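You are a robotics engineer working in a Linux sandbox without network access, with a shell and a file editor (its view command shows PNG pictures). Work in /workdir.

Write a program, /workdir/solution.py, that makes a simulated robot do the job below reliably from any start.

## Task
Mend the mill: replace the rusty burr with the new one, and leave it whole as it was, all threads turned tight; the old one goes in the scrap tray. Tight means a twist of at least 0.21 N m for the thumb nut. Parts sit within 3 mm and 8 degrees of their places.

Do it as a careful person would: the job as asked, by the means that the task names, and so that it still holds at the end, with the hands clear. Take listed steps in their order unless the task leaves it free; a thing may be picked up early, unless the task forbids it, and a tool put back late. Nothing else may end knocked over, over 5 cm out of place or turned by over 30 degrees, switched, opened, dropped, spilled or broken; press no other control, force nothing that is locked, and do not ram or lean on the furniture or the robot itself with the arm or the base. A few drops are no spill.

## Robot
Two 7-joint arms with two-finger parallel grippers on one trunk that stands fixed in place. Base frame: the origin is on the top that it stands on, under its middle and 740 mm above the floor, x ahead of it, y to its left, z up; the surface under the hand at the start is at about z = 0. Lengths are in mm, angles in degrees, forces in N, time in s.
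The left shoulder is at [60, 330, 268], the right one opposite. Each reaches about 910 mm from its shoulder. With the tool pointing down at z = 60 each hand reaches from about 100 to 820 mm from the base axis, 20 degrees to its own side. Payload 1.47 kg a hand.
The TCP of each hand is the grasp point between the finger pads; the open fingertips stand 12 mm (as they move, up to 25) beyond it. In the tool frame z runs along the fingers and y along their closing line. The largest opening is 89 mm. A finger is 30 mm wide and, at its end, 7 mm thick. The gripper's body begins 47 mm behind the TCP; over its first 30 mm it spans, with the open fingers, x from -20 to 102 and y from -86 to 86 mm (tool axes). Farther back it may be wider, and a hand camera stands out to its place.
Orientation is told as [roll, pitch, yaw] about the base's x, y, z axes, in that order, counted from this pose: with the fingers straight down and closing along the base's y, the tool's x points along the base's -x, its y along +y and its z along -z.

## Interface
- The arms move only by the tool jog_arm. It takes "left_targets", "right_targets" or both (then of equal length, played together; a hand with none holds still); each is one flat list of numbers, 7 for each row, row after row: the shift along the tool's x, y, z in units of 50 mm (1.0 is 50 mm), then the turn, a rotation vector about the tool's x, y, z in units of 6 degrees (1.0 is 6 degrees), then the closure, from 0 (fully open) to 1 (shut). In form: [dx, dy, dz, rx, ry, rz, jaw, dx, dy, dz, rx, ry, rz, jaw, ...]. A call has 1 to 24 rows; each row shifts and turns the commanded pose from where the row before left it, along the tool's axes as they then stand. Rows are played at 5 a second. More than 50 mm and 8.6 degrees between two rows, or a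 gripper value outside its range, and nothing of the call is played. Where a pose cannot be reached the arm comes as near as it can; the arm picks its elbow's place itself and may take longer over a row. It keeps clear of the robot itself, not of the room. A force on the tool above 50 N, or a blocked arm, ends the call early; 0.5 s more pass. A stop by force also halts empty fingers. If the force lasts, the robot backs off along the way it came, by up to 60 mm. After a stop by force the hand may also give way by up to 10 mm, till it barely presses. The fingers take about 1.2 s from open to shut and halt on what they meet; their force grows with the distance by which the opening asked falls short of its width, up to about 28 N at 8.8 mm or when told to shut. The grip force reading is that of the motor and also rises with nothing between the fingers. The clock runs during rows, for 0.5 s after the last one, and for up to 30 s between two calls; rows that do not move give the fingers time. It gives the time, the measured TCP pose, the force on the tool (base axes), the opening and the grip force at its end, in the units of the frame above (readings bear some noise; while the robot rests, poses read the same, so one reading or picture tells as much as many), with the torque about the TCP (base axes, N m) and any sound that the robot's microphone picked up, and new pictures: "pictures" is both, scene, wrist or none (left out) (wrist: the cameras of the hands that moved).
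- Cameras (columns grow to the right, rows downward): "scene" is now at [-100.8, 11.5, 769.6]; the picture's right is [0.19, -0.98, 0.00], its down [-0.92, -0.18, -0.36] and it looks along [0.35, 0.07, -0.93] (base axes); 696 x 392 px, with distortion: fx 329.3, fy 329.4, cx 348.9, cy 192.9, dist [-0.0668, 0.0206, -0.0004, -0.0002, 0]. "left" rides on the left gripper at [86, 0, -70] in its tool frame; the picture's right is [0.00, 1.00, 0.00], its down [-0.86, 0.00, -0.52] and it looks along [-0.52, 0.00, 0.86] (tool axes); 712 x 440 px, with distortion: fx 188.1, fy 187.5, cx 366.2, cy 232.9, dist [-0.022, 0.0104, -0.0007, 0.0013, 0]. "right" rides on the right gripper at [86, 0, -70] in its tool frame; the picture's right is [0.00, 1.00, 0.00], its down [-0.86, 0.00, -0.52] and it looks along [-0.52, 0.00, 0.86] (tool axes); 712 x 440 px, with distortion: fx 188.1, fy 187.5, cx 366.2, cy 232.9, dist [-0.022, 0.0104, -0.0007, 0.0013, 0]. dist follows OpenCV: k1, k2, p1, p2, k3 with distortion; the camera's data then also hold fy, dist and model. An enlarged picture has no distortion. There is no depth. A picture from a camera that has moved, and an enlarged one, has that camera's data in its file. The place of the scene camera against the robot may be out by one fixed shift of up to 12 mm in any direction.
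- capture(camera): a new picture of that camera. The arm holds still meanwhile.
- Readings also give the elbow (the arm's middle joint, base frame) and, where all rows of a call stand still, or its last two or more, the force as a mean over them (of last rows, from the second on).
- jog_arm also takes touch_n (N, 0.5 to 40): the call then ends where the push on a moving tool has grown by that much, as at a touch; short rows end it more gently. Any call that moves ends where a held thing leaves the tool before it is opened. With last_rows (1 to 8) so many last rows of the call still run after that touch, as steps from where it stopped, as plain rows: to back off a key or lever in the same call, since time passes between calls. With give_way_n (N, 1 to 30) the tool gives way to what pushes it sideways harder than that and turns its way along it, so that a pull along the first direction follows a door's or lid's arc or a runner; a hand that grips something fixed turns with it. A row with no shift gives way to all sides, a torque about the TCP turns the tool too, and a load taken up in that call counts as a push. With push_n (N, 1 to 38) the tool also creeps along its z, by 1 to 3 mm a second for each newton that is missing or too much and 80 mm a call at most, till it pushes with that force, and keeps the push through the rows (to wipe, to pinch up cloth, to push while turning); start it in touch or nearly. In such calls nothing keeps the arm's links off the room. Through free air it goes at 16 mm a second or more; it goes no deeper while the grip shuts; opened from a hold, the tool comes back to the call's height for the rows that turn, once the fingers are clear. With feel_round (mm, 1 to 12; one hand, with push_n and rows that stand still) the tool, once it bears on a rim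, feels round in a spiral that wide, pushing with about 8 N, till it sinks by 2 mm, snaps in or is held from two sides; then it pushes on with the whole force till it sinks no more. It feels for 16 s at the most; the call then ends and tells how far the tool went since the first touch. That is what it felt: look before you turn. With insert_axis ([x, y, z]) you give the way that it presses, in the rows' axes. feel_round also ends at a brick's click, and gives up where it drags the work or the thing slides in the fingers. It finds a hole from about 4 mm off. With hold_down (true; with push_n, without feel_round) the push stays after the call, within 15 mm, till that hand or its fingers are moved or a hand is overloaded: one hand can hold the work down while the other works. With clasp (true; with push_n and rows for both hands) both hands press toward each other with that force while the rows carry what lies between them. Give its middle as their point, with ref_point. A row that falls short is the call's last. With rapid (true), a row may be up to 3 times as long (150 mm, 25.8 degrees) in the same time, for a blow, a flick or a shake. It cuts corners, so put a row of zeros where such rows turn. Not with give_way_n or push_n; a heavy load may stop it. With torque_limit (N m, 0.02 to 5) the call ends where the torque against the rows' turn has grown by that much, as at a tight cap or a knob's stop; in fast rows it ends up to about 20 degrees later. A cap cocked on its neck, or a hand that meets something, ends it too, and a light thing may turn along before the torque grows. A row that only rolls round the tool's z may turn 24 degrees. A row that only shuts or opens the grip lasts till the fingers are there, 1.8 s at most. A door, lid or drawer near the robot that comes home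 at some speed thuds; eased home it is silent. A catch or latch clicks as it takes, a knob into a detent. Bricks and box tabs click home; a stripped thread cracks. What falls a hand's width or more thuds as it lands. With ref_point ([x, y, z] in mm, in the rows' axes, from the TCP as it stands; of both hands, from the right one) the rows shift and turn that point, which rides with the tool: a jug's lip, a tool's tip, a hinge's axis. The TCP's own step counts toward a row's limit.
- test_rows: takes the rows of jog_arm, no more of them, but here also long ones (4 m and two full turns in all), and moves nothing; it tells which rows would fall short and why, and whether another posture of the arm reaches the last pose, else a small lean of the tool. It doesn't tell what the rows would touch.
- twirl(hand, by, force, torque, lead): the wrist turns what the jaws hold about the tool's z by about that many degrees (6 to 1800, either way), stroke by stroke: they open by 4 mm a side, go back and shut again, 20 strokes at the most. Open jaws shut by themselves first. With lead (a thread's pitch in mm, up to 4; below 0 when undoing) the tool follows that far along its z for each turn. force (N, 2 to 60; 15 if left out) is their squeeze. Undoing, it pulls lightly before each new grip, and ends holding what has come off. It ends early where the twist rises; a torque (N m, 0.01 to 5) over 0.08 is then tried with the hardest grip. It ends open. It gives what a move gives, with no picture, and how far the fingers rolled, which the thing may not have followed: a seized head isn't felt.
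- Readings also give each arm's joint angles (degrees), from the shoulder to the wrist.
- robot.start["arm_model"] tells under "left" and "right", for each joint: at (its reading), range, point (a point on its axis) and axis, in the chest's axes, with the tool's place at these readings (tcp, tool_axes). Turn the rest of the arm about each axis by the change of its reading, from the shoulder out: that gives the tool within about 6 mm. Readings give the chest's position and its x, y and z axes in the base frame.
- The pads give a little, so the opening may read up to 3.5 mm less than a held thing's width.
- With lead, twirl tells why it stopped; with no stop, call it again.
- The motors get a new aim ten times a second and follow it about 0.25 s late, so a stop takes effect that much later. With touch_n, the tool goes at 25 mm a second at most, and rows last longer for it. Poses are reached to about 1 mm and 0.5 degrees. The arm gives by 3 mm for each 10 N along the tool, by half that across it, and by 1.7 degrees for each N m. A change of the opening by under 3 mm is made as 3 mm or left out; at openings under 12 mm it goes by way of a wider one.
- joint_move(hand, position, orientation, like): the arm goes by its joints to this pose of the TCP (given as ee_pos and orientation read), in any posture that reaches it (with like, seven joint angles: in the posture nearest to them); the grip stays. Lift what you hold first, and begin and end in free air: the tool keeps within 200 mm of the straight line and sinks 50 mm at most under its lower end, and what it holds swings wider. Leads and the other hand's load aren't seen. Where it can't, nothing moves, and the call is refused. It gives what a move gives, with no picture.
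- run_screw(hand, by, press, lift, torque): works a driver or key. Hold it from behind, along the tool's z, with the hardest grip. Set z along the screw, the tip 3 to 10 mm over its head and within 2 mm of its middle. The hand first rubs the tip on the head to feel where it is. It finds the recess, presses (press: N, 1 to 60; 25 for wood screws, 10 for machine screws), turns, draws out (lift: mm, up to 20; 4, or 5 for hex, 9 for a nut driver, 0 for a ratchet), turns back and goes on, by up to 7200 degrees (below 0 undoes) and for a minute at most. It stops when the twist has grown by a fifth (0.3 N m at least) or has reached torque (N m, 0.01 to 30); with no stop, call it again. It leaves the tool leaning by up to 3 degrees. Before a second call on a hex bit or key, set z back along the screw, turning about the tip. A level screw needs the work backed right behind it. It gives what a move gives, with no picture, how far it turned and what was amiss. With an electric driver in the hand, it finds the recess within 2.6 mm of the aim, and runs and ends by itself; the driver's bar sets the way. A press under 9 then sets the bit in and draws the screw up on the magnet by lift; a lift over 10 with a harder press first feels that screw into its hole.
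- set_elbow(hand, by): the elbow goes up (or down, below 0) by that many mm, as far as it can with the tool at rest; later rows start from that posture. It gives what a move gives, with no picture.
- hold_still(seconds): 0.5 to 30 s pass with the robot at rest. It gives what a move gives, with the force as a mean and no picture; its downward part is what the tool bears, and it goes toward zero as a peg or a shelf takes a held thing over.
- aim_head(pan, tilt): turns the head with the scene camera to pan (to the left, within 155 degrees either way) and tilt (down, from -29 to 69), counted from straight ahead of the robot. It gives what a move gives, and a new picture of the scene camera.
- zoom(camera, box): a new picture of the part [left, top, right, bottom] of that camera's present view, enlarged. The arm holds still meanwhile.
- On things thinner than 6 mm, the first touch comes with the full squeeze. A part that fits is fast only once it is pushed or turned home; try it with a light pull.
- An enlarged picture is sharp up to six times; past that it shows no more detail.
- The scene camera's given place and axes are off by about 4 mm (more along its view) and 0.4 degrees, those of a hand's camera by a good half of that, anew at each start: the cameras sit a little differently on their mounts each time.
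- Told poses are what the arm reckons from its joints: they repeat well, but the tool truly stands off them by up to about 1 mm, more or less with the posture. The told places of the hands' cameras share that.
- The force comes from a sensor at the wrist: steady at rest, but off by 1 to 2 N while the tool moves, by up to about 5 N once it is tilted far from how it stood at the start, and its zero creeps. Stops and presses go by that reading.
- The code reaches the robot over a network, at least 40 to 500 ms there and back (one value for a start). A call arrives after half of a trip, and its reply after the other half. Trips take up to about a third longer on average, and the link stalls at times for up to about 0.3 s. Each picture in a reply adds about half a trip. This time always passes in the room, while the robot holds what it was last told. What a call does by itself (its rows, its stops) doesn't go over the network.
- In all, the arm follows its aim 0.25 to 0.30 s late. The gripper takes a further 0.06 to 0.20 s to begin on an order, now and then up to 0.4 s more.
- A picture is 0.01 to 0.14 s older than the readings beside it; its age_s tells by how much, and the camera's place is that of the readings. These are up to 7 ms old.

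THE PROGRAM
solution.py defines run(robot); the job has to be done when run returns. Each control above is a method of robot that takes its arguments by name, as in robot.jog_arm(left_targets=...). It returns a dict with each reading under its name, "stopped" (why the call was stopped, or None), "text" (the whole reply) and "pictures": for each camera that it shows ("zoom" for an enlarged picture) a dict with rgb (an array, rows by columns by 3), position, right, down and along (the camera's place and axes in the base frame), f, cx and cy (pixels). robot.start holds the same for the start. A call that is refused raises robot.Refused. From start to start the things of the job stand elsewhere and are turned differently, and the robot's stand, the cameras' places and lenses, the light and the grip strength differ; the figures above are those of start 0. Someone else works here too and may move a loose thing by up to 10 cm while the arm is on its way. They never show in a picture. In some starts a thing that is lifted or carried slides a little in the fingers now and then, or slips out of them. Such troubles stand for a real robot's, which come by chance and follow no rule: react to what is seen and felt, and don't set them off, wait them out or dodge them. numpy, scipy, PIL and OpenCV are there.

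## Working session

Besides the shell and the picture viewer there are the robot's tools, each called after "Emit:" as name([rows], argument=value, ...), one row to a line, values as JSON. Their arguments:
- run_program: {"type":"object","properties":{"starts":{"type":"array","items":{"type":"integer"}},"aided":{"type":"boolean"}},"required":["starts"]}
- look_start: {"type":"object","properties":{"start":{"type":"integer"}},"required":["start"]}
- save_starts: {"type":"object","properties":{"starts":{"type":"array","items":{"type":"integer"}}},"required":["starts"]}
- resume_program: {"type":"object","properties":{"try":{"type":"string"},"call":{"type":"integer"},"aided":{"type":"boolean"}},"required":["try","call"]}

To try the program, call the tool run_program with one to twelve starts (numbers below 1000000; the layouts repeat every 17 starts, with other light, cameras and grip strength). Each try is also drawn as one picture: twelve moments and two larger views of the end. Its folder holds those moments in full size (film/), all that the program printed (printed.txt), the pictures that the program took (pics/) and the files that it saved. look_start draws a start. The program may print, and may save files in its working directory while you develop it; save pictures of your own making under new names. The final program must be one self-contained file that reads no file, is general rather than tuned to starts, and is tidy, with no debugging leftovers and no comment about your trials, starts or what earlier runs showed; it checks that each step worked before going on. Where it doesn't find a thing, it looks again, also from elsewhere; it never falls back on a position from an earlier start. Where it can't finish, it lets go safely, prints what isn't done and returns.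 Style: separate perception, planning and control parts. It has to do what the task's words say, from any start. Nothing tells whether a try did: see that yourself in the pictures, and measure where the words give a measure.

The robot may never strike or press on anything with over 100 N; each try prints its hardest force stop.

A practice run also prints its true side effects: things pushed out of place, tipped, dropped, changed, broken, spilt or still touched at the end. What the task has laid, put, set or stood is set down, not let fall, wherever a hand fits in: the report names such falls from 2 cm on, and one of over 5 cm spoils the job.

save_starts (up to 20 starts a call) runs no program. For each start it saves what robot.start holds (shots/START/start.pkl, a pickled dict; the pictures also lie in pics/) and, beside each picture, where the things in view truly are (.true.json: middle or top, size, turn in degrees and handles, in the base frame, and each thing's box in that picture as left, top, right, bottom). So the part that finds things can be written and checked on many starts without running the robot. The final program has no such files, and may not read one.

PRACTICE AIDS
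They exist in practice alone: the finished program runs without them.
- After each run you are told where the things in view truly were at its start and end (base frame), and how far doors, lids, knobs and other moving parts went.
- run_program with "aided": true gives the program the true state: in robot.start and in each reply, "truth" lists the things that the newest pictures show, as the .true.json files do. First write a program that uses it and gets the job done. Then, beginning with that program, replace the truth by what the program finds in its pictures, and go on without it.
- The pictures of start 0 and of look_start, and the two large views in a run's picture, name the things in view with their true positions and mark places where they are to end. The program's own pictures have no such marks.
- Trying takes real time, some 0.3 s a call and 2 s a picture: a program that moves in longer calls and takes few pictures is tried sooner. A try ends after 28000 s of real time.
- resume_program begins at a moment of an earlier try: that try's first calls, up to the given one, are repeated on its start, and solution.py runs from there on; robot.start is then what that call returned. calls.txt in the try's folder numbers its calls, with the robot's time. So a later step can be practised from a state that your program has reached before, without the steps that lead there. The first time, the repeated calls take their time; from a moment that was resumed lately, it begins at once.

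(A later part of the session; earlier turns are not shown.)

```bash
cd /workdir; cat src/c_perception.py
```

```text
# ----------------------------------------------------------------------------------------------------
# Perception
# ----------------------------------------------------------------------------------------------------

class Grid:
    """Square cells in a level plane; the first index runs along x."""

    def __init__(self, low, high, step):
        self.low, self.step = np.asarray(low, float), step
        self.shape = tuple(int(n) + 1 for n in (np.asarray(high) - self.low) / step)

    def place(self, cell):
        return self.low + self.step * np.asarray(cell, float)

    def points(self, z):
        return at_height(self.place(np.moveaxis(np.indices(self.shape), 0, -1)), z)

    def disc(self, radius):
        return cv2.getStructuringElement(cv2.MORPH_ELLIPSE, (2 * round(radius / self.step) + 1,) * 2)

    def lookup(self, values, places):
        cells = np.rint((np.asarray(places)[..., :2] - self.low) / self.step).astype(int)
        cells = np.clip(cells, 0, np.array(self.shape) - 1)
        return values[cells[..., 0], cells[..., 1]]


TABLE = Grid((-150, -750), (850, 750), 5)
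WORK_AREA = Grid((20, -560), (600, 560), 20)


class Camera:
    def __init__(self, picture):
        self.eye = np.array(picture["position"], float)
        self.axes = np.array([picture[key] for key in ("right", "down", "along")], float)
        self.focal = np.array([picture["f"], picture.get("fy") or picture["f"]], float)
        self.centre = np.array([picture["cx"], picture["cy"]], float)
        self.dist = picture.get("dist")
        self.size = np.array(np.shape(picture["rgb"])[1::-1])

    def project(self, points):
        local = (np.asarray(points, float) - self.eye) @ self.axes.T
        flat = np.clip(local[..., :2] / np.maximum(local[..., 2:], 1e-3), -4, 4)
        if self.dist is not None:
            k1, k2, p1, p2, k3 = self.dist
            x, y = flat[..., 0], flat[..., 1]
            r2 = x * x + y * y
            gain = 1 + r2 * (k1 + r2 * (k2 + r2 * k3))
            flat = np.stack([x * gain + 2 * p1 * x * y + p2 * (r2 + 2 * x * x),
                             y * gain + 2 * p2 * x * y + p1 * (r2 + 2 * y * y)], -1)
        return flat * self.focal + self.centre

    def shows(self, pixels, border=4):
        return np.all((pixels > border) & (pixels < self.size - 1 - border), axis=-1)

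    def pixels_per_mm(self, point):
        return float(self.focal[0] / max((np.asarray(point) - self.eye) @ self.axes[2], 1.0))

    def extent(self):
        """The middle and half-sides of the part of the work area that is in view."""
        points = WORK_AREA.points(0).reshape(-1, 3)
        points = points[self.shows(self.project(points))]
        low, high = (points.min(0), points.max(0)) if len(points) else (np.zeros(3), np.zeros(3))
        return (low + high) / 2, (high - low)[:2] / 2 + WORK_AREA.step

    def box_round(self, point, radius):
        """The part of the picture, in its own proportions, that shows a ball round a point."""
        half = self.size * np.clip(radius * self.pixels_per_mm(point) / self.size[1], 1 / 12, 0.5)
        middle = np.clip(self.project(point), half, self.size - half)
        return [int(round(v)) for v in (*(middle - half), *(middle + half))]


class View(Camera):
    """A picture with the camera that took it."""

    def __init__(self, picture):
        super().__init__(picture)
        self.rgb = np.asarray(picture["rgb"], np.float32)[..., :3]

    def sample(self, image, pixels):
        pixels = np.asarray(pixels, np.float32)
        return cv2.remap(image, pixels, None, cv2.INTER_LINEAR, borderMode=cv2.BORDER_REPLICATE)

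    def colours(self, points):
        """Brightness, warmth (red over blue) and redness (red over green) at these points, as logarithms."""
        pixels = self.project(points)
        rgb = self.sample(cv2.GaussianBlur(self.rgb, (0, 0), 1.0), pixels if pixels.ndim == 3 else pixels[None])
        r, g, b = np.moveaxis(np.log(rgb + 4), -1, 0)
        return np.stack([g, r - b, r - g], -1).reshape(np.shape(points)), self.shows(pixels)

    @cached_property
    def table_colour(self):
        """The commonest colour of the work area, which is that of the bare table under this light."""
        colours, shown = self.colours(Grid((90, -450), (420, 450), 6).points(0))
        if shown.sum() < 50:
            colours, shown = self.colours(Grid(self.eye[:2] - 300, self.eye[:2] + 300, 6).points(0))
        colours = colours[shown]
        beige = (colours[:, 0] > np.log(60)) & (colours[:, 1] > 0.12) & (colours[:, 1] < 0.8) & (colours[:, 2] > -0.08)
        return np.median(colours[beige] if beige.any() else colours, axis=0)

    def has(self, name, points):
        """Tells which of these points show in a colour."""
        colours, shown = self.colours(points)
        return colour_matches(name, colours - self.table_colour) & shown

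    def share_in(self, name, points):
        return float(self.has(name, points).mean())

    def likeness(self, shades, grid, z):
        """Grades from 0 to 1 how much a grid's cells show one of some shades, and not the table or a shadow on it."""
        colours, shown = self.colours(grid.points(z))
        bare = shown & colour_matches("table", colours - self.table_colour)
        table = np.median(colours[bare], axis=0) if bare.any() else self.table_colour
        light, warmth, redness = np.moveaxis(colours - table, -1, 0)
        tests = {"brass": [(warmth - redness - 0.15) / 0.2],
                 "black": [(-light - 0.9) / 0.7, (0.45 - warmth) / 0.2, (redness + 0.26) / 0.08],
                 "fluted": [patterned(light, grid), (light + 1.5) / 0.3, (0.2 - np.abs(redness + 0.04)) / 0.06, (0.35 - warmth) / 0.1],
                 "rust": [(redness - 0.08) / 0.1, (0.6 - redness) / 0.1, (redness - warmth + 0.35) / 0.12],
                 "wood": [(redness - 0.08) / 0.1, (0.85 - redness) / 0.1, (redness - warmth + 0.55) / 0.12]}
        return (np.max([np.min(tests[shade], axis=0) for shade in shades], axis=0).clip(0, 1) * shown).astype(np.float32)

    def advanced(self, by):
        """The same picture, as if the camera had stood so much farther along its view."""
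        view = copy(self)
        view.eye = self.eye + by * self.axes[2]
        return view

    def without(self, discs):
        """The same picture with the things that these upright discs cover painted over in the table's colour."""
        view = copy(self)
        light, warmth, redness = view.table_colour
        view.rgb = self.rgb.copy()
        for x, y, radius, top in discs:
            corners = self.project(drum((radius + 2, 0), (radius + 2, min(top, 0.75 * self.eye[2]))) + (x, y, 0))
            cv2.fillConvexPoly(view.rgb, cv2.convexHull(corners.astype(np.int32)),
                               (np.exp(light + np.array([redness, 0, redness - warmth])) - 4).tolist())
        return view


def patterned(light, grid):
    """Grades how densely the cells are surrounded by edges. Thus a steel burr shows, though it mirrors the table."""
    blur = partial(ndimage.gaussian_filter, sigma=1.5 / grid.step)
    return cv2.erode(cv2.dilate(blur(np.abs(light - blur(light))) / 0.01 - 1, grid.disc(6)), grid.disc(8.5))


def colour_matches(name, colour):
    """Tells whether a colour, counted from that of the table, is the one named."""
    light, warmth, redness = np.moveaxis(colour, -1, 0)
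    return {"table": (light > -0.75) & (np.abs(warmth - 0.03) < 0.15) & (np.abs(redness - 0.25 * warmth) < 0.045),
            "brass": (light > -1.3) & (warmth > 0.1) & (redness < 0.45),
            "black": (light < -0.6) & (warmth < 0.25) & (redness < 0.2),
            "steel": (light > -0.9) & (warmth < -0.08) & (redness < 0.06),
            "rust": (light < -0.2) & (redness > 0.1),
            "red": (redness > 0.28) & (warmth - redness < 0.12)}[name]


@dataclass
class Sighting:
    foot: np.ndarray
    yaw: float
    pitch: float = 0.0
    support: float = 0.0    # how much of the outline or silhouette the picture bears out
    lie: Lie = None         # how it lies, if it has fallen over

    def place(self, outline):
        """The outline's points, tangents and wall normals in the base frame."""
        axes = turned(self.yaw, self.pitch)
        return outline[:, :3] @ axes.T + self.foot, outline[:, 3:6] @ axes.T, outline[:, 6:] @ axes.T


def better(*sightings):
    return max(filter(None, sightings), key=lambda sighting: sighting.support, default=None)


def facing(view, points, walls):
    return np.sum((view.eye - points) * walls, axis=1) >= 0


def edge_directions(view, image, grid, z):
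    """The edges in a level plane, as the cosine and sine of twice their normal's angle, faded where weak."""
    pixels = view.project(grid.points(z))
    plane = view.sample(image, pixels)
    dx, dy = (cv2.Sobel(plane, cv2.CV_32F, *order, scale=1 / 8) for order in ((0, 1), (1, 0)))
    weight = view.shows(pixels) / ((dx * dx + dy * dy).sum(-1) + 0.002)
    return [(part.sum(-1) * weight).astype(np.float32) for part in (dx * dx - dy * dy, 2 * dx * dy)]


class Scan:
    """Slides a template over a level plane within a span of a point, and keeps the best score and yaw for each place."""

    def __init__(self, centre, span, radius, step):
        self.z, self.border = centre[2], int(radius / step) + 2
        margin = self.border * step
        self.grid = Grid(centre[:2] - span - margin, centre[:2] + span + margin, step)
        self.template = Grid(centre[:2] - margin, centre[:2] + margin + step / 2, step)
        self.scores, self.yaws = np.full(self.grid.shape, -1.0), np.zeros(self.grid.shape)

    def add(self, yaw, layers):
        scores = sum(cv2.filter2D(plane, -1, template, borderType=cv2.BORDER_CONSTANT) for plane, template in layers)
        self.yaws[scores > self.scores] = yaw
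        self.scores = np.maximum(self.scores, scores)

    def peaks(self, count):
        inner = self.scores[self.border:-self.border, self.border:-self.border]
        cells = np.argwhere((inner == ndimage.maximum_filter(inner, 7)) & (inner > 0.2)) + self.border
        cells = sorted(map(tuple, cells), key=lambda cell: -self.scores[cell])[:count]
        return [Sighting(at_height(self.grid.place(cell), self.z), self.yaws[cell], support=self.scores[cell]) for cell in cells]


def likely_places(view, outline, centre, span, yaws, step, count):
    """The places within a span of a point, at its height, where an outline matches the picture best."""
    scan = Scan(centre, span, np.linalg.norm(outline[:, :2], axis=1).max(), step)
    image = cv2.GaussianBlur(np.log(view.rgb + 15), (0, 0), max(0.6, 0.6 * step * view.pixels_per_mm(centre)))
    planes = {z: edge_directions(view, image, scan.grid, centre[2] + z) for z in np.unique(outline[:, 2])}
    for yaw in yaws:
        points, tangents, walls = Sighting(np.zeros(3), yaw).place(outline)
        shown = facing(view, points + centre, walls)
        cells = np.rint(points[:, :2] / step).astype(int) + scan.border
        twice_normal = (tangents[:, 1] ** 2 - tangents[:, 0] ** 2, -2 * tangents[:, 0] * tangents[:, 1])
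        layers = []
        for z, plane in planes.items():
            used = shown & (outline[:, 2] == z)
            for directions, wanted in zip(plane, twice_normal):
                template = np.zeros(scan.template.shape, np.float32)
                np.add.at(template, tuple(cells[used].T), wanted[used] / shown.sum())
                layers.append((directions, template))
        scan.add(yaw, layers)
    return scan.peaks(count)


def nearest_edges(view, points, tangents, reach):
    """Looks across an outline for the strongest edge within reach (in pixels) of each of its points."""
    pixels = view.project(points)
    along = view.project(points + 0.1 * tangents) - pixels
    along /= np.linalg.norm(along, axis=1, keepdims=True) + 1e-9
    across = along[:, ::-1] * [-1, 1]
    steps = np.arange(-reach - 2, reach + 2.1, 0.5)
    line = pixels[:, None] + steps[:, None] * across[:, None]
    profile = np.mean([view.sample(view.rgb, line + k * along[:, None]) for k in (-1.5, -0.5, 0.5, 1.5)], axis=0)
    slope = 2 * np.linalg.norm(ndimage.gaussian_filter1d(profile, 1.8, axis=1, order=1), axis=2)
    contrast = slope / (profile.mean(2) + 25)
    pick = 4 + np.argmax((contrast * np.exp(-0.5 * (steps / reach) ** 2))[:, 4:-4], axis=1)
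    rows = np.arange(len(points))
    pick += np.argmax([slope[rows, pick + k] for k in range(-3, 4)], axis=0) - 3
    before, peak, after = (slope[rows, pick + k] for k in (-1, 0, 1))
    offset = steps[pick] + 0.25 * (before - after) / np.minimum(before - 2 * peak + after, -1e-6)
    found = (peak >= before) & (peak >= after) & (contrast[rows, pick] > 0.035) & view.shows(pixels)
    return pixels + np.where(found, offset, 0)[:, None] * across, across, found


def fit_outline(view, outline, guess, free="xy", reach=2.0):
    """Moves an outline onto the edges in a picture. Free are those named of x, y, z, turn (t) and pitch (p)."""
    scale = view.pixels_per_mm(guess.foot + outline[:, :3].mean(0))
    state = np.array([*guess.foot, guess.yaw, guess.pitch], float)
    chosen = [i for i, name in enumerate("xyztp") if name in free]

    def sighting(values):
        full = state.copy()
        full[chosen] = values
        return Sighting(full[:3], *full[3:])

    result = guess
    for window in (reach, reach, reach / 2, 0.6, 0.6):
        points, tangents, walls = result.place(outline)
        shown = facing(view, points, walls)
        edges, across, found = nearest_edges(view, points, tangents, max(window * scale, 2.0))
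        found &= shown
        if found.sum() < 12:
            return Sighting(guess.foot, guess.yaw, guess.pitch)

        def misses(values):
            return np.sum((view.project(sighting(values).place(outline)[0]) - edges) * across, axis=1)[found]

        fit = least_squares(misses, state[chosen], loss="cauchy", f_scale=max(window * scale / 4, 0.4))
        state[chosen] = fit.x
        result = sighting(fit.x)
    result.support = float(np.sum(np.abs(fit.fun) < max(0.35 * scale, 0.6)) / shown.sum())
    return result


def has_colour(view, kind, sighting):
    """Checks the top face all round the bore."""
    return view.share_in(kind.colour, sighting.place(arc(*kind.face))[0]) > 0.45


def is_overturned(view, kind, sighting):
    """The nut has nearly the same outline either way up."""
    return kind is NUT and fit_outline(view, OVERTURNED_NUT_OUTLINE, sighting, reach=3.0).support > sighting.support


def shows_mouth(view, kind, sighting):
    """Tells, from near by, that the wide end of the bore is on top."""
    narrow, wide = (better(Sighting(None, 0), *likely_places(view, arc(radius, kind.top), sighting.foot, 2, [0], 0.2, count=1))
                    for radius in (BORE, MOUTH))
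    return wide.support > narrow.support


def find_part(view, kind, centre, span, yaw=None):
    """Finds a part that stands upright within a span of a point, at that point's height."""
    step = 1.2 if kind in (CRANK, HOPPER) else 0.7
    if not kind.period:
        yaws = [0.0]
    elif yaw is None or kind is COLLAR:
        yaws = np.arange(0, kind.period, 8 if kind is HOPPER else 5)
    else:
        yaws = yaw + np.arange(-6, 7, 3)
    guesses = likely_places(view, kind.outline, centre, span, yaws, step, count=6)
    fits = [fit_outline(view, kind.outline, guess, "xyt" if kind.period else "xy") for guess in guesses]
    enough = 0.47 if kind is COLLAR else 0.55       # the collar's near teeth are black on black
    return better(*(fit for fit in fits if fit.support > enough and np.all(np.abs(fit.foot - centre)[:2] < np.add(span, 1))
                    and has_colour(view, kind, fit) and not is_overturned(view, kind, fit)))


def silhouette(view, solids, foot, axes, grid, z):
    """The cells of a grid at a height that lie in line with some convex solids."""
    mask = np.zeros(grid.shape, np.uint8)
    for solid in solids:
        rays = solid @ axes.T + foot - view.eye
        places = view.eye[:2] + rays[:, :2] * (z - view.eye[2]) / rays[:, 2:]
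        sixteenths = np.rint(16 * (places - grid.low) / grid.step)[:, ::-1].astype(np.int32)
        cv2.fillConvexPoly(mask, cv2.convexHull(sixteenths), 1, shift=4)
    return mask.astype(np.float32)


def covered_places(views, shades, lie, centre, span, yaws, step, count):
    """The places within a span of a point where a fallen part's silhouette is filled with its colours, and not its fringe."""
    scan, z = Scan(centre, span, lie.radius + 20, step), centre[2] + 12
    fringe = scan.grid.disc(8 if lie.adrift else 3)
    likenesses = [view.likeness(shades, scan.grid, z) / len(views) for view in views]
    for yaw in yaws:
        insides = [silhouette(view, lie.solids, centre, turned(yaw), scan.template, z) for view in views]
        fringes = [cv2.dilate(inside, fringe) - inside for inside in insides]
        scan.add(yaw, zip(likenesses, (a / a.sum() - b / b.sum() for a, b in zip(insides, fringes))))
    return [replace(peak, lie=lie) for peak in scan.peaks(count)]


def find_fallen(view, kind, centre, span):
    """Finds all places within a span of a point where a part seems to lie as it fell."""
    found, shades = [], {CRANK: ["black", "wood"], NEW_BURR: ["fluted"]}.get(kind, [kind.colour])
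    for lie in LIES.get(kind, ()):
        yaws, turns = (np.arange(0, lie.period, 6), np.arange(-10, 11, 2)) if lie.period else ([0], np.zeros(1))
        for guess in covered_places([view], shades, lie, centre, span, yaws, 1.2 + 0.6 * (kind is CRANK), count=4):
            found += covered_places([view], shades, lie, guess.foot, 5, guess.yaw + turns, 0.6, count=1)
    return [fit for fit in found if fit.support > 0.55 and lies_in_the_open(view, fit)]


def lies_in_the_open(view, sighting):
    """Tells whether the table or the tray shows round a fallen part."""
    ring = sighting.place(arc(sighting.lie.radius + 10, 0))[0]
    return view.share_in("table", ring) + view.share_in("red", ring) > 0.3


def find_tilted_hopper(views, centre, span, spindle):
    """Fits the hopper's silhouette in any pose to pictures from several sides.

    It is to be gripped across its foot if that is on top; else at a high place of its wall, off the bridge and the spindle.
    """
    grid, z = Grid(centre[:2] - span - 120, centre[:2] + span + 120, 3), HOPPER.top
    evidence = [view.likeness(["brass"], grid, z) - 0.7 * view.has("table", grid.points(z)) for view in views]

    def pose(x, y, lowest, yaw, tilt):
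        axes = turned(yaw, tilt)
        return np.array([x, y, lowest - (HOPPER_SOLID @ axes[2]).min()]), axes

    def insides(values):
        return np.array([silhouette(view, [HOPPER_SOLID], *pose(*values), grid, z) for view in views])

    fits = [differential_evolution(lambda values: -np.vdot(insides(values), evidence), seed=0, tol=0.003, polish=False,
                                   bounds=[*np.add.outer(centre[:2], (-span, span)), (0, 70), (yaw, yaw + 110), (tilt, tilt + 90)])
            for yaw in range(0, 360, 90) for tilt in (0, 90)]
    fit = min(fits, key=lambda fit: fit.fun)
    (foot, axes), support = pose(*fit.x), -fit.fun / insides(fit.x).sum()
    note("hopper", foot, fit.x[2:], -fit.fun / insides(fit.x).sum(), [round(f.fun) for f in fits], sum(f.nfev for f in fits))
    if axes[2, 2] < 0:
        return Sighting(foot - (0, 0, 14), 0, support=support, lie=OVERTURNED[HOPPER])

    def merit(angle):
        inside = np.vstack([arc(radius, 43, angle - 25, angle + 25)[:, :3] for radius in (32, 40)]) @ axes.T + foot
        return (50 * axes[2, :2] @ unit(angle) - 60 * np.mean([view.share_in("black", inside) for view in views])
                + 3 * min(distance(inside.mean(0), spindle), 45))

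    angle = max(range(0, 360, 10), key=merit)
    place, normal = foot + axes @ at_height(43 * unit(angle), 33), axes @ at_height(0.92 * unit(angle), -0.38)
    depth, lie = (4, LEVEL_HOPPER) if axes[2, 2] > 0.9 else (11, TILTED_HOPPER)
    return Sighting(place - (0, 0, depth), bearing(normal) + 90, support=support, lie=lie)


def find_adrift(views, kind, centre, span, spindle):
    """Finds the places, at any height, where pictures from several sides all show a patch of a part's colour and size."""
    if kind is HOPPER:
        return [fit for fit in [find_tilted_hopper(views, centre, span, spindle)] if fit.support > 0.35]
    shades = [{CRANK: "wood", NEW_BURR: "fluted"}.get(kind, kind.colour)]
    return [fit for z in range(-6, STUD_TOP, 4)
            for fit in covered_places(views, shades, ADRIFT[kind], at_height(centre, z), span, [0], 1.5, count=2)
            if fit.support > 0.46]


def find_on_spindle(view, kind, axis, yaw, heights):
    """Measures how high a part sits on the spindle and how it is turned, from guesses at these heights."""
    free, pitch = {CRANK: ("ztp", 8)}.get(kind, ("zt" if kind.period else "z", 0))
    fits = [fit_outline(view, kind.outline, Sighting(at_height(axis, z), yaw + turn, pitch), free)
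            for z in heights for turn in ((-8, 0, 8) if kind.period else (0,))]
    return better(*(fit for fit in fits if fit.support > 0.4 and has_colour(view, kind, fit)))


def find_mill(view, centre, span):
    """Finds the whole mill by the hopper's rim and the nut. Its height is left free, as the camera's may be off."""
    guesses = likely_places(view, MILL_OUTLINE, at_height(centre, 0), span, [0.0], 1.2, count=5)
    fits = [fit_outline(view, MILL_OUTLINE, guess, "xyz") for guess in guesses]
    return better(*(fit for fit in fits if fit.support > 0.45 and abs(fit.foot[2]) < 40
                    and has_colour(view, NUT, Sighting(fit.foot + (0, 0, NUT.seat), 0))))


def find_tray(view, centre, span):
    """Finds the tray by its red rim."""
    guesses = likely_places(view, TRAY_OUTLINE, at_height(centre, 0), span, np.arange(0, 180, 3), 1.6, count=6)
    return better(*(replace(fit_outline(view, TRAY_OUTLINE, guess, "xyt", 3.0), support=guess.support) for guess in guesses
                    if guess.support > 0.5 and view.share_in("red", guess.place(TRAY_RIM)[0]) > 0.5))


def bridge_heading(view, foot, guess):
    """Measures which way the hopper's black bridge lies across its brass bowl; None where that is not plain."""
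    headings = guess + np.arange(-25, 25.1, 0.5)
    along = np.concatenate([np.arange(-45, -19), np.arange(20, 46)])
    warmth = []
    for half in (5.8, 8.8):
        local = np.array([(x, side * half, 42) for x in along for side in (-1, 1)])
        warmth.append(view.colours(np.array([foot + local @ turned(heading).T for heading in headings]))[0][..., 1])
    contrast = ndimage.gaussian_filter1d(np.clip(warmth[1] - warmth[0], -0.5, 0.5).mean(1), 2)
    note("bridge", contrast.max())
    return float(headings[np.argmax(contrast)]) if contrast.max() > 0.12 else None


def seated_heading(view, kind, foot, guess):
    if kind is HOPPER:
        return bridge_heading(view, foot, guess)
    found = find_on_spindle(view, kind, foot, guess, [foot[2]])
    return found and found.yaw


def crank_heading(views, axis, guess=None):
    """Measures which way the crank points on the mill. Its black arm and wooden knob give the first guess."""
    hub = at_height(axis, CRANK.seat)
    if guess is None:
        votes = np.zeros(100)
        for view in views:
            for name, radius, z in (("black", 58, 4), ("black", 68, 4), ("rust", 90, 30), ("rust", 90, 36)):
                votes += view.has(name, hub + at_height(radius * unit(3.6 * np.arange(100)).T, z))
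        guess = 3.6 * np.argmax(ndimage.uniform_filter1d(votes, 3, mode="wrap"))
    headings = []
    for view in views:
        fits = [fit_outline(view, CRANK_ARM, Sighting(hub, guess + turn), "t") for turn in np.arange(-9, 10, 3)]
        best = max(fits, key=lambda fit: fit.support)
        if best.support > 0.35:
            headings.append(best.yaw)
    return float(np.median(headings)) if headings else None


def calibrate(places, tool_frames):
    """Solves for the spindle's place and the camera's shift on its mount, from where it was seen at several yaws."""
    system = np.vstack([np.hstack([np.eye(3)[:, :2], -axes]) for axes in tool_frames] + [0.02 * np.eye(5)[2:]])
    seen = np.hstack([*places, np.zeros(3)])
    solution = np.linalg.lstsq(system, seen, rcond=None)[0]
    return at_height(solution, 0), solution[2:], float(np.abs(system @ solution - seen).max())


@cache
def bare_table(view):
    """The cells of the table that a picture shows to be bare."""
    bare = ndimage.binary_opening(view.has("table", TABLE.points(0)), np.ones((3, 3)))
    labels, _ = ndimage.label(bare)
    return bare & (np.bincount(labels.ravel())[labels] > 500)


def signed_distance(inside):
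    """How far each cell of the table lies inside a region; below zero outside of it."""
    return TABLE.step * (ndimage.distance_transform_edt(inside) - ndimage.distance_transform_edt(~inside))


def inland(view):
    """How far each cell lies inside the table's edge."""
    bare = bare_table(view)
    top = np.zeros(TABLE.shape, np.uint8)
    if bare.any():
        cv2.fillConvexPoly(top, cv2.convexHull(np.argwhere(bare)[:, ::-1].astype(np.int32)), 1)
    return signed_distance(top > 0)
```

```bash
cd /workdir; cat src/d_planning.py
```

```text
# ----------------------------------------------------------------------------------------------------
# Planning. A stance is a pose of a hand: x, y and z of the TCP, and yaw. The fingers point straight
# down, unless a pitch follows.
# ----------------------------------------------------------------------------------------------------

FINGER_REACH = 25       # fingertips beyond the TCP, near a grip
FINGER_PLAY = 14        # the hand opens this much wider than a part
LOOSE_HEIGHT = 55       # higher than any loose part on the table
CARRYING_HEIGHT = 32    # of a load over the open table; it clears the tray's rim
OVER_MILL = 175         # the TCP's height where the fingertips clear the whole mill
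HIGH = 390
TWIST_LIMIT = 150
CHART_DOUBT = 20        # an unknown thing may stand this much nearer than the pictures show
TILTS = (-12, 66)       # the hand's pitch as it takes a fallen part, and as it stands it up
CRANK_LEAD = 3.2        # the crank is seated this far anticlockwise, as the nut drags it back
ROBOT = [(0, 0, 50, 800), (48, 0, 28, 800), (60, 330, 60, 800), (60, -330, 60, 800)]    # trunk and arm mounts, as discs


class Reach:
    """The geometry of one arm. In polar terms a stance is azimuth, radius and the twist of the wrist."""

    def __init__(self, model, chest):
        self.model, self.chest = model, np.asarray(chest, float)
        self.shoulder = (self.chest + model["point"][0])[:2]

    def tool_pose(self, joints):
        points = np.array([*self.model["point"], self.model["tcp"]], float)
        axes, frame = np.array(self.model["axis"], float), np.array(self.model["tool_axes"], float)
        for i, change in enumerate(np.radians(np.subtract(joints, self.model["at"]))):
            turn = Rotation.from_rotvec(axes[i] * change / np.linalg.norm(axes[i])).as_matrix().T
            points[i + 1:] = (points[i + 1:] - points[i]) @ turn + points[i]
            axes[i + 1:] = axes[i + 1:] @ turn
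            frame = frame @ turn
        return self.chest + points[-1], frame.T

    def polar(self, stances):
        stances = np.asarray(stances, float)
        x, y = np.moveaxis(stances[..., :2] - self.shoulder, -1, 0)
        azimuth = np.degrees(np.arctan2(y, x))
        return np.stack([azimuth, np.hypot(x, y), wrap(stances[..., 3] - azimuth - 180)], -1)

    def stances(self, polar, z):
        azimuth, radius, twist = np.moveaxis(np.asarray(polar, float), -1, 0)
        x, y = radius * unit(azimuth)
        return np.stack([x + self.shoulder[0], y + self.shoulder[1], z + 0 * x, azimuth + 180 + twist], -1)

    def solve(self, position, axes, guess, swivel):
        """The joint angles near a guess that give a pose of the tool, with the third joint at an angle."""
        def misses(others):
            reached, reached_axes = self.tool_pose(np.insert(others, 2, swivel))
            return np.hstack([reached - position, 100 * (reached_axes - axes).ravel()])

        return np.insert(least_squares(misses, np.delete(guess, 2)).x, 2, swivel)

    def posture(self, stance):
        """Joint angles for a stance, with the whole arm in one upright plane."""
        azimuth, _, twist = self.polar(stance)
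        sense = np.sign(self.model["axis"][0][2])
        return self.solve(stance[:3], tool_axes(stance[3]), [sense * azimuth, 0, 0, 120, 0, 60, -sense * twist], 0)

    def swivel(self, stance):
        """The third joint's angle for going to a stance. Where the arm cannot fold up enough, its elbow has to swing out."""
        return -25 * (self.posture(stance[:4])[3] > self.model["range"][3][1] - 1)

    def high_stance(self, place):
        """A stance above everything on the table, as near to a place as the arm gets up there."""
        azimuth, radius, _ = self.polar([*place[:2], 0, 0])
        return self.stances([azimuth, np.clip(radius, 270, 430), 0], HIGH)

    def margin(self, places, nearest=170, farthest=705):
        """How far places lie inside the ring that the hand reaches."""
        radius = np.linalg.norm(np.asarray(places)[..., :2] - self.shoulder, axis=-1)
        return np.minimum(radius - nearest, farthest - radius)


@dataclass(eq=False)
class Part:
    kind: Kind
    foot: np.ndarray
    yaw: float
    place: str                  # "mill" (on its seat), "spindle" (short of it), "table", "tray", "hand" or "lost"
    lie: Lie = None             # how it lies, if it has fallen over; foot and yaw are then the lie's
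    fell: bool = False          # it may be upside down
    askew: bool = False         # it may sit badly in the fingers, and wants a new grip
    misses: list = field(default_factory=list)      # the hand's yaws in the tries that failed to take it
    mill_turn: float = 0.0      # the grip's turn with which it came off the mill
    grip_turn: float = 0.0      # the hand's yaw counted from the part's
    grip_width: float = 0.0
    grip_offset: np.ndarray = field(default_factory=lambda: np.zeros(3))    # the foot from the TCP, tool axes

    @property
    def loose(self):
        return self.place in ("table", "tray")

    @property
    def shape(self):
        return self.lie or self.kind

    def update(self, sighting):
        self.foot, self.lie = sighting.foot, sighting.lie
        if self.shape.period:
            self.yaw += wrap(sighting.yaw - self.yaw, self.shape.period)

    def discs(self):
        return [(*(self.foot[:2] + x * unit(self.yaw)), radius, self.foot[2] + top) for x, radius, top in self.shape.discs]

    def penalty(self, stances):
        return 60 * sum(np.abs(wrap(np.array(stances)[:, 3] - yaw)) < 45 for yaw in self.misses)

    def hold(self, turn):
        """The stance and the width for gripping a fallen part, with the hand turned from it by a multiple of 90."""
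        x, y, width = self.lie.holds[round(turn / 90) % 2]
        pitch = TILTS[0] * (self.lie.tipped and abs(turn) < 45)
        place = self.foot + turned(self.yaw) @ (x, y, FINGER_REACH + 2 + 0.15 * abs(pitch))
        return np.array([*place, self.yaw + turn, pitch]), width

    def grip_stance(self, yaw):
        return np.array([*self.foot[:2], self.foot[2] + self.kind.tips + FINGER_REACH, yaw])

    def held_stance(self, foot, yaw):
        """The stance in which the hand holds this part with its foot at a place."""
        return np.array([*(foot - tool_axes(yaw) @ self.grip_offset), yaw])


def hand_discs(width, held=None):
    """Upright discs that cover the hand and its load: x and y in the frame of its yaw, radius, bottom from the TCP."""
    half = (width + FINGER_PLAY) / 2
    discs = [(0, 0, 48, 47), (-45, 0, 36, 47), (-78, 0, 32, 47)]
    for side in (-1, 1):
        discs += [(0, side * (half + 3), 17, -FINGER_REACH), (0, side * (half + 22), 20, 0), (0, side * 54, 32, 47)]
    if held:
        bottom = -held.grip_offset[2]
        discs += [(*(x * unit(-held.grip_turn)), radius, bottom - 0.2 * x) for x, radius, _ in held.shape.discs]
    return np.array(discs, float)


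def leaning_discs(lie, side):
    """Discs that cover a hand that leans over with a fallen part, and the wrist behind it, which bends to one side."""
    x, y, _ = lie.holds[-1]
    return np.array([(0, 0, 45, -FINGER_REACH), (x, y, lie.radius - abs(y), -FINGER_REACH), (55, -52, 36, -10),
                     (55, 52, 36, -10), (110, 0, 50, -5), (200, 0, 50, 30), (225, 70 * side, 55, 30)])


def leaning_height(lie):
    """The TCP's height at which a leaning hand, or the fallen part in it, meets the table."""
    x, y, _ = lie.holds[0]
    corners = (np.vstack(lie.solids) - (x, y, FINGER_REACH + 4)) @ turned(0, TILTS[1] - TILTS[0]).T
    return max(FINGER_REACH, -corners[:, 2].min())


def disc_places(stances, discs):
    """The x and y of each of the hand's discs in each stance."""
    cos, sin = unit(stances[..., 3:4])
    return stances[..., :1] + cos * discs[:, 0] - sin * discs[:, 1], stances[..., 1:2] + sin * discs[:, 0] + cos * discs[:, 1]


def before_robot(place):
    return place[0] > 0 and all(distance(disc, place) > disc[2] for disc in ROBOT)


class Bench:
    """What is known of the table: the mill, the tray, the parts, and where something else stands."""

    def __init__(self):
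        self.mill = self.tray = None
        self.parts = {}
        self.avoided = []
        self.open_space = self.inland = np.zeros(TABLE.shape)

    def build_mill(self):
        for kind in (OLD_BURR, BUSH, HOPPER, COLLAR, CRANK, NUT):
            self.parts[kind] = Part(kind, at_height(self.mill.foot, kind.seat), self.mill.yaw, "mill")

    def held(self):
        return next((part for part in self.parts.values() if part.place == "hand"), None)

    def seat_yaw(self, kind):
        return self.mill.yaw + CRANK_LEAD * (kind is CRANK)

    def in_tray(self, places, margin=0.0):
        local = (np.asarray(places)[..., :2] - self.tray.foot[:2]) @ turned(self.tray.yaw)[:2, :2]
        return np.all(np.abs(local) < np.divide(TRAY_SIZE, 2) + margin, axis=-1)

    def locate(self, part, sighting):
        """Notes where a loose part has been seen, and tells whether it has."""
        if sighting:
            part.update(sighting)
            part.place = "tray" if self.in_tray(sighting.foot) else "table"
        return bool(sighting)

    def best_sighting(self, sightings, part):
        """The best of those sightings of a fallen part that are not where something else is known to be."""
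        def possible(sighting):
            others = [] if sighting.lie.adrift else self.obstacles(apart_from=part) * (1, 1, 0.8, 1)
            return (before_robot(sighting.foot) and TABLE.lookup(self.open_space, sighting.foot) > -CHART_DOUBT - 10
                    and all(distance(disc, sighting.foot) > disc[2] for disc in others))

        return better(*filter(possible, sightings))

    def look_alikes(self, part):
        """Discs that cover the robot and the other loose parts."""
        return ROBOT + [disc for other in self.parts.values() if other.loose and other is not part for disc in other.discs()]

    def obstacles(self, apart_from=None):
        """Upright discs that cover all known things: x, y, radius and top."""
        discs = [(*self.mill.foot[:2], MILL_RADIUS, 50), (*self.mill.foot[:2], 8, STUD_TOP)]
        discs += [(x, y, 7, TRAY_HEIGHT) for x, y, _ in self.tray.place(TRAY_RIM)[0][::4]]
        for part in self.parts.values():
            if part is not apart_from and part.place not in ("hand", "lost"):
                discs += part.discs()
        return np.array([*discs, *self.avoided])

    def chart(self, views):
        """Takes all that is neither bare table nor a known thing as tall, and notes each cell's distance from it."""
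        cells = TABLE.points(0)[..., :2]
        bare = np.any([bare_table(view) for view in views], axis=0) | self.in_tray(cells)
        for x, y, radius, _ in (*ROBOT, *self.obstacles()):
            bare |= np.linalg.norm(cells - (x, y), axis=-1) < radius + 22
        self.open_space = signed_distance(~ndimage.binary_opening(~bare, np.ones((7, 7)))) - CHART_DOUBT

    def clearance(self, stances, discs, apart_from=None):
        """The least gap between the hand's discs and anything that stands up to them, for each stance."""
        x, y = disc_places(stances, discs)
        gaps = TABLE.lookup(self.open_space, np.stack([x, y], -1)) - discs[:, 2]
        for ox, oy, radius, top in (*ROBOT, *self.obstacles(apart_from)):
            gap = np.hypot(x - ox, y - oy) - radius - discs[:, 2]
            gaps = np.where(stances[..., 2:3] + discs[:, 3] < top + 6, np.minimum(gaps, gap), gaps)
        return gaps.min(-1)

    def lowest(self, stances, discs):
        """The least height of the TCP at which the hand's discs pass over the known things near them, for each stance."""
        x, y = disc_places(stances, discs)
        floors = np.full(x.shape, float(CARRYING_HEIGHT))
        for ox, oy, radius, top in self.obstacles():
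            floors = np.where(np.hypot(x - ox, y - oy) < radius + discs[:, 2] + 14, np.maximum(floors, top + 10), floors)
        return (floors - discs[:, 3]).max(-1)

    def safe_height(self):
        """The TCP's height at which the fingertips pass over all known things."""
        return self.obstacles()[:, 3].max() + 12 + FINGER_REACH


def ease(bench, reach, stances, discs, apart_from=None):
    """Rates stances by the room round the hand and the twist of the wrist."""
    twist = np.abs(reach.polar(stances)[..., 2])
    room = np.minimum(bench.clearance(stances, discs, apart_from), 45)
    return np.where(twist < TWIST_LIMIT, room - 0.04 * twist - 0.5 * np.maximum(twist - 120, 0), -np.inf)


def best_first(stances, scores, count=12):
    return [stances[i] for i in np.argsort(-scores)[:count] if np.isfinite(scores[i])]


def perch(bench, reach, place):
    """A high stance as near to a place as the hand gets without jutting over the table's edge, where a wall may stand."""
    wanted = reach.high_stance(place)
    azimuth, radius, _ = reach.polar(wanted)
    stances = reach.stances([(azimuth + turn, r, 0) for turn in range(-90, 91, 10) for r in (radius, 270)], HIGH)
    jut = np.maximum(60 - TABLE.lookup(bench.inland, stances[:, :2] - 90 * unit(stances[:, 3]).T), 0)
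    by_trunk = np.maximum(150 - np.linalg.norm(stances[:, :2], axis=1), 0)
    return stances[np.argmin(np.linalg.norm(stances[:, :2] - wanted[:2], axis=1) + 20 * (jut + by_trunk))]


def viewing_stances(bench, reach, place, twist, aside):
    """Ways to hold the hand over a place, so far aside that the camera is nearer to it, best first.

    They have room, lie within reach, and come near to a wanted twist.
    """
    twists = np.arange(-135, 136, 15)
    yaws = reach.polar([*place[:2], 0, 0])[0] + 180 + twists
    polar = reach.polar([(*(place[:2] + aside * unit(yaw)), 0, yaw) for yaw in yaws])
    polar[:, 1] = np.clip(polar[:, 1], 150, 665)
    stances = reach.stances(polar, bench.safe_height())
    return best_first(stances, ease(bench, reach, stances, hand_discs(NUT.width)) - 0.1 * np.abs(twists - twist), len(twists))


def grip_stances(bench, reach, part):
    """Ways to take a part, best first. The way in which it came off the mill is sure to put it back."""
    turns = np.arange(0, 360, 180 if part.kind.period >= 180 else 30)
    stances = np.array([part.grip_stance(part.yaw + part.mill_turn + turn) for turn in turns])
    if part.loose:
        scores = ease(bench, reach, stances, hand_discs(part.kind.width), part)
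        scores[0] += 25 * (part.kind is not NEW_BURR)
    else:
        scores = ease(bench, reach, stances + (0, 0, LOOSE_HEIGHT, 0), hand_discs(part.kind.width), part)
    return best_first(stances, scores - part.penalty(stances))


def holding_stances(bench, reach, part):
    """Ways to take a fallen part as it lies, best first. Only with the hand not turned from it can it be stood up."""
    stances, widths = zip(*(part.hold(turn) for turn in range(0, 360, 180 // len(part.lie.holds))))
    scores = np.array([ease(bench, reach, stance, hand_discs(width), part) for stance, width in zip(stances, widths)])
    scores[0] += 50 * (scores[0] > 0)
    return best_first(stances, scores - part.penalty(stances))


def seating_stances(bench, reach, part):
    """Ways to hold a part on its seat in the mill, best first: as it came off, else turned so that it looks the same."""
    turns = part.grip_turn + np.arange(0, 360, part.kind.period or 30)
    seat = at_height(bench.mill.foot, part.kind.seat)
    stances = np.array([part.held_stance(seat, bench.seat_yaw(part.kind) + turn) for turn in turns])
    scores = ease(bench, reach, stances + (0, 0, 2 * LOOSE_HEIGHT, 0), hand_discs(part.kind.width))
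    return best_first(stances, scores + 60 * (np.abs(wrap(turns - part.mill_turn)) < 15) * (part.kind is not NEW_BURR))


def free_spots(bench, reaches, twists):
    """Places on the table that are in easy reach of these arms, each with the yaws of these twists of the first arm."""
    spots = Grid((120, -600), (600, 600), 20).points(0).reshape(-1, 3)
    spots = spots[np.all([reach.margin(spots, 220, 620) > 0 for reach in reaches], axis=0) & ~bench.in_tray(spots)]
    azimuths = reaches[0].polar(np.hstack([spots, spots[:, :1]]))[:, 0]
    return [(spot, azimuth + 180 + twist) for spot, azimuth in zip(spots, azimuths) for twist in twists]


def parking_stances(bench, reach, part, start, taker):
    """Free spots on the table for a held part, best first.

    They lie near by, well within reach and off the lanes that the burrs take, and suit the next grip.
    """
    stances = np.array([part.held_stance(*spot) for spot in free_spots(bench, (reach, taker), np.arange(-120, 121, 30))])
    discs = hand_discs(part.kind.width, part)
    next_grips = stances + (0, 0, 0, (0 if part.lie else part.mill_turn) - part.grip_turn)
    fit = ((bench.clearance(stances, discs) > 12) & (ease(bench, taker, next_grips, hand_discs(part.kind.width)) > 5)
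           & (np.abs(taker.polar(next_grips)[:, 2]) < TWIST_LIMIT - 15))
    twisting = np.abs(reach.polar(stances)[:, 2] - reach.polar(start)[2])
    way = np.mean([np.linalg.norm(stances[:, :2] - end[:2], axis=1) for end in (start, bench.mill.foot)], 0) + 0.7 * twisting
    brink = np.maximum(160 - TABLE.lookup(bench.inland, stances), 0) - np.minimum(taker.margin(stances, 280, 590), 0)
    lanes = np.linspace(bench.mill.foot, [bench.tray.foot, bench.parts[NEW_BURR].foot], 12).reshape(-1, 3)
    in_lane = np.maximum(part.shape.discs[0][1] + 70 - cKDTree(lanes[:, :2]).query(stances[:, :2])[0], 0)
    scores = ease(bench, reach, stances, discs) - 0.08 * way - 0.3 * brink - 0.5 * in_lane
    return best_first(stances, np.where(fit, scores, -np.inf), 30)[::3]


def leaning_stances(bench, reach, part, start):
    """Places to stand a fallen part up, best first. The hand leans over sideways, which keeps the wrist off the table."""
    spots = free_spots(bench, (reach,), (-135, -115, -95, -75, 75, 95, 115, 135))
    stances = np.array([(*spot[:2], FINGER_REACH, yaw) for spot, yaw in spots])
    twists = reach.polar(stances)[:, 2]
    room = np.where(twists < 0, *(bench.clearance(stances, leaning_discs(part.lie, side)) for side in (1, -1)))
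    room = np.minimum(room, bench.clearance(stances, hand_discs(part.grip_width) - (20, 0, 0, 0)) + 10)
    wrists, far_ends = stances[:, :2] + 225 * unit(stances[:, 3]).T, stances[:, :2] + 2.2 * part.lie.holds[-1][1] * unit(stances[:, 3] + 90).T
    room = np.minimum(room, reach.margin([wrists, far_ends], 240, 640).min(0))
    way = np.linalg.norm(stances[:, :2] - start[:2], axis=1) + np.abs(twists - reach.polar(start)[2])
    brink = np.maximum(160 - TABLE.lookup(bench.inland, stances), 0)
    return best_first(stances, np.where(room > -12, np.minimum(room, 40) - 0.02 * way - 0.1 * brink, -np.inf), 30)[::2]


def tray_stances(bench, reach, part):
    """Ways to stand a held part in the tray, best first."""
    axes = turned(bench.tray.yaw)
    spots = np.array([bench.tray.foot + axes @ (x, y, TRAY_FLOOR) for x in (-22, 0, 22) for y in (-8, 0, 8)])
    stances = np.array([part.held_stance(spot, yaw) for spot in spots for yaw in range(0, 360, 30)])
    scores = ease(bench, reach, stances, hand_discs(part.kind.width)) + 3 * np.minimum(reach.margin(stances), 10)
    return best_first(stances, scores - 0.5 * np.linalg.norm(stances[:, :2] - bench.tray.foot[:2], axis=1))


class Roadmap:
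    """The cheapest ways from a stance through a polar lattice. Tight places make a stretch count for more.

    An empty hand travels over all known things. A loaded one keeps its load low and over the open table where it can;
    near the shoulder the arm does not get low.
    """
    FIRST, STEP, SHAPE = np.array([-140, 150, -TWIST_LIMIT]), np.array([3.5, 20, 20]), (81, 29, 16)
    WEIGHTS = np.array([1, 1, 0, 3])

    def __init__(self, bench, reach, start, discs):
        self.bench, self.reach, self.start, self.discs = bench, reach, start, discs
        cells = np.argwhere(np.ones(self.SHAPE))
        self.polar, self.cells = self.FIRST + self.STEP * cells, cKDTree(cells)
        stances = self.stances(self.polar)
        rates = (1 + 0.04 * np.maximum(25 - bench.clearance(stances, discs), 0) ** 2
                 + (stances[:, 2] - stances[:, 2].min()) / 30 - np.minimum(reach.margin(stances, 250, 620), 0) / 30)
        if bench.held():
            rates += 2 * (bench.clearance(stances, np.array([(0, 0, 35, -HIGH)])) < 0)
        a, b = self.cells.query_pairs(1.8, output_type="ndarray").T
        costs = np.linalg.norm((stances[a] - stances[b]) * self.WEIGHTS, axis=1) * (rates[a] + rates[b])
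        self.before = csgraph.dijkstra(coo_matrix((costs, (a, b)), (len(cells),) * 2), False, self.node(start), True)[1]

    def node(self, stance):
        return self.cells.query((self.reach.polar(stance) - self.FIRST) / self.STEP)[1]

    def stances(self, polar):
        stances = self.reach.stances(polar, self.bench.safe_height())
        if self.bench.held():
            stances[:, 2] = np.maximum(self.bench.lowest(stances, self.discs), np.interp(polar[:, 1], (150, 205), (135, 30)))
        return stances

    def route(self, goal):
        """A path to a stance over a goal; None if it would be tighter anywhere than at its ends."""
        nodes = [self.node(goal)]
        while self.before[nodes[0]] >= 0:
            nodes.insert(0, self.before[nodes[0]])
        first, last = self.reach.polar([self.start, goal[:4]])
        corners = np.array([first, *self.polar[nodes[1:-1]], last])
        corners[1:-1] = ndimage.uniform_filter1d(corners, 3, axis=0)[1:-1]
        steps = np.linalg.norm(np.diff(self.reach.stances(corners, 0), axis=0) * self.WEIGHTS, axis=1)
        gone = np.cumsum([0, *steps])
        marks = np.linspace(0, gone[-1], min(int(gone[-1] / 26) + 2, 21))
        polar = np.transpose([np.interp(marks, gone, values) for values in corners.T])
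        path = self.stances(polar)
        gaps = self.bench.clearance(path, self.discs)
        if gaps.min() < min(gaps[0], gaps[-1], 0) - 5:
            return None
        if self.bench.held():
            path[:, 2] = ndimage.maximum_filter1d(path[:, 2], 3)
            return list(path)
        path[:, 2] = np.interp(polar[:, 1], (450, 620), (max(self.start[2], path[0, 2]), path[0, 2]))
        return [*path[1:], np.array([*goal[:2], self.bench.safe_height(), goal[3]])]


def fitness(bench, reach, other):
    """Rates an arm as the worker: it has to reach the mill, clear of the other's shoulder, and should reach the rest.

    Its elbow needs room, as a wall may stand at any of the table's edges but the one behind the robot.
    """
    elbow_room = TABLE.lookup(bench.inland, reach.shoulder + [(0, 0), (300, 0)]).max()
    at_mill = min(reach.margin(bench.mill.foot, 150, 665), distance(bench.mill.foot, other.shoulder) - 190)
    loose = [reach.margin(bench.parts[NEW_BURR].foot), reach.margin(bench.tray.foot) + 15]
    return 4 * min(at_mill, 0) + 0.2 * min(at_mill, 150) + np.clip(loose, -15, 30).sum() + min(elbow_room - 240, 0)
```

```bash
cd /workdir; cat src/e_control.py
```

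```text
# ----------------------------------------------------------------------------------------------------
# Control
# ----------------------------------------------------------------------------------------------------

FULL_OPENING = 88.8
ROWS_PER_CALL = 24
UPRIGHT = (-10, 0, 20, 0, 10, 0)    # joints 2 to 7


class Arm:
    """One arm with its gripper and camera. It keeps track of the commanded pose, to which the rows add."""

    def __init__(self, robot, side):
        self.robot, self.side = robot, side
        self.reach = Reach(robot.start["arm_model"][side], robot.start["chest position"])
        self.read(robot.start)
        self.aim, self.aim_axes = self.position, self.axes
        self.jaw = float(np.clip(1 - self.opening / FULL_OPENING, 0, 1))
        self.lens = Camera(robot.start["pictures"][side])
        self.lens_offset, self.lens_turn = (self.lens.eye - self.position) @ self.axes, self.lens.axes @ self.axes
        self.upright = False

    def read(self, reply):
        self.position = np.array(reply[f"{self.side}_ee_pos"], float)
        self.axes = turned(*reply[f"{self.side}_orientation"][::-1]) @ FINGERS_DOWN
        self.force = np.array(reply[f"{self.side}_force"], float)
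        self.opening = reply[f"{self.side}_gripper_width"]
        self.joints = np.array(reply[f"{self.side}_joint angles"], float)

    @property
    def yaw(self):
        return wrap(bearing(self.aim_axes[:, 1]) - 90)

    @property
    def stance(self):
        return np.array([*self.aim, self.yaw])

    def rows(self, stances, step, turn):
        """Rows that lead from the commanded pose through these stances."""
        rows, position, axes = [], self.aim, self.aim_axes
        for stance in stances if np.ndim(stances[0]) else [stances]:
            goal, goal_axes = np.array(stance[:3]), tool_axes(*stance[3:])
            shift, spin = goal - position, Rotation.from_matrix(axes.T @ goal_axes).as_rotvec()
            count = int(np.ceil(max(np.linalg.norm(shift) / step, np.degrees(np.linalg.norm(spin)) / turn, 0.5)))
            for k in range(count):
                local = (axes @ Rotation.from_rotvec(spin * k / count).as_matrix()).T @ shift
                rows.append([*(local / count / 50), *(np.degrees(spin) / count / 6), self.jaw])
            position, axes = goal, goal_axes
        return rows

    def targets(self, rows):
        return {f"{self.side}_targets": [float(value) for row in rows for value in row]}

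    def play(self, rows, **guards):
        """Plays rows, and tells whether one of the guards ended them."""
        guards = {name: limit for name, limit in guards.items() if limit}
        for first in range(0, len(rows), ROWS_PER_CALL):
            batch, before = rows[first:first + ROWS_PER_CALL], self.aim
            reply = self.robot.jog_arm(**self.targets(batch), **guards)
            self.read(reply)
            for row in batch:
                self.aim = self.aim + self.aim_axes @ row[:3] * 50
                self.aim_axes = self.aim_axes @ Rotation.from_rotvec(np.radians(row[3:6]) * 6).as_matrix()
            short = "out of reach" in reply["text"]
            if reply["stopped"] or short or "push_n" in guards:
                self.aim, self.aim_axes = self.position, self.axes
            elif np.linalg.norm(self.aim - before) > 15:
                self.aim = (self.aim + self.position) / 2
            if short:
                raise Setback(f"the {self.side} arm fell short of its aim")
            if reply["stopped"]:
                if "asked" in reply["stopped"] or ("feel_round" in guards and "left the tool" not in reply["stopped"]):
                    return True
                raise Setback(reply["stopped"])
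        return False

    def move(self, stances, step=40, turn=8, **guards):
        return self.play(self.rows(stances, step, turn), **guards)

    def can_move(self, stances):
        rows = self.rows(stances, np.inf, 170)
        return "fall short" not in self.robot.test_rows(**self.targets(rows))["text"]

    def to_height(self, z, step=30, **guards):
        return self.move([*self.aim[:2], z, self.yaw], step, **guards)

    def roll(self, angle, sink=0.0, turn=24, **guards):
        """Turns clockwise, as seen from above, about the fingers' axis."""
        count = int(np.ceil(abs(angle) / turn))
        return self.play([[0, 0, sink / count / 50, 0, 0, angle / count / 6, self.jaw]] * count, **guards) if count else False

    def set_opening(self, width):
        jaw = float(np.clip(1 - width / FULL_OPENING, 0, 1))
        if jaw != self.jaw:
            self.jaw = jaw
            self.play([[0, 0, 0, 0, 0, 0, jaw]] * 2)

    def rest(self, seconds=1.0):
        self.read(self.robot.hold_still(seconds=seconds))
        self.aim, self.aim_axes = self.position, self.axes

    def feel_in(self, force):
        """Feels round on a rim till what the hand holds sinks in, and pushes that home."""
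        self.play([[0, 0, 0, 0, 0, 0, self.jaw]] * 12, push_n=force, feel_round=3)

    def look(self, point=None, radius=None):
        """The whole picture of the hand's camera, or an enlarged one of a ball round a point.

        The camera's place is reckoned from the tool's, so that what it sees is true to the fingers.
        """
        self.read(self.robot.hold_still(seconds=0.5))
        lens = self.lens
        lens.eye, lens.axes = self.position + self.axes @ self.lens_offset, self.lens_turn @ self.axes.T
        if point is None:
            view = View(self.robot.capture(camera=self.side)["pictures"][self.side])
        else:
            view = View(self.robot.zoom(camera=self.side, box=lens.box_round(point, radius))["pictures"]["zoom"])
        view.eye, view.axes = lens.eye, lens.axes
        return view

    def move_joints(self, position, axes, joints):
        """Goes by the joints to a pose, in a posture near to the one given. Tells whether the robot took the order."""
        orientation = Rotation.from_matrix(axes @ FINGERS_DOWN).as_euler("xyz", degrees=True)
        try:
            reply = self.robot.joint_move(hand=self.side, position=position.tolist(), orientation=orientation.tolist(),
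                                          like=joints.tolist())
        except self.robot.Refused:
            return False
        self.read(reply)
        self.aim, self.aim_axes = self.position, self.axes
        if reply["stopped"]:
            raise Setback(reply["stopped"])
        return True

    def swing(self, joints, splits=3):
        """Goes to a posture; where the way is refused, in two halves."""
        if not self.move_joints(*self.reach.tool_pose(joints), joints):
            if not splits:
                raise Setback(f"the {self.side} arm cannot swing to its place")
            self.swing((self.joints + joints) / 2, splits - 1)
            self.swing(joints, splits - 1)

    def straighten(self, swivel=0, leeway=8):
        """Brings the elbow, which drifts sideways as the hand travels, back to an angle from the arm's plane. The tool stays put."""
        position, axes, drift = self.aim, self.aim_axes, abs(self.joints[2] - swivel)
        if drift > leeway:
            for angle in np.linspace(self.joints[2], swivel, int(drift / 25 + 0.7) + 1)[1:]:
                if not self.move_joints(position, axes, self.reach.solve(position, axes, self.joints, angle)):
                    break

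    def rise(self):
        """Straight up till the fingers clear the mill; where that is barred, by the joints."""
        if self.aim[2] < OVER_MILL:
            if self.can_move([[*self.aim[:2], OVER_MILL, self.yaw]]):
                self.to_height(OVER_MILL)
            else:
                self.swing(self.reach.posture(self.reach.high_stance(self.aim)))

    def withdraw(self):
        """Up and away from everything on the table."""
        if not self.upright:
            self.rise()
            high = self.reach.high_stance(self.aim)
            high[2:] = max(high[2], self.aim[2]), self.yaw
            if self.can_move([high]):
                self.move(high)

    def stand_upright(self, facing=None):
        """Out of the way of the head camera and the other arm. The shoulder leaves most room where it faces."""
        if self.upright and (facing is None or distance(facing, self.reach.shoulder) > 330):
            return
        self.withdraw()
        joints = np.array([self.reach.posture(self.reach.high_stance(self.aim if facing is None else facing))[0], *UPRIGHT])
        if np.abs(joints - self.joints).max() > 12:
            self.swing(joints)
        self.upright = True

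    def go_high(self, stance):
        """From anywhere to a high stance, with the arm in its natural posture."""
        self.withdraw()
        self.swing(self.reach.posture(stance))
        self.upright = False
```

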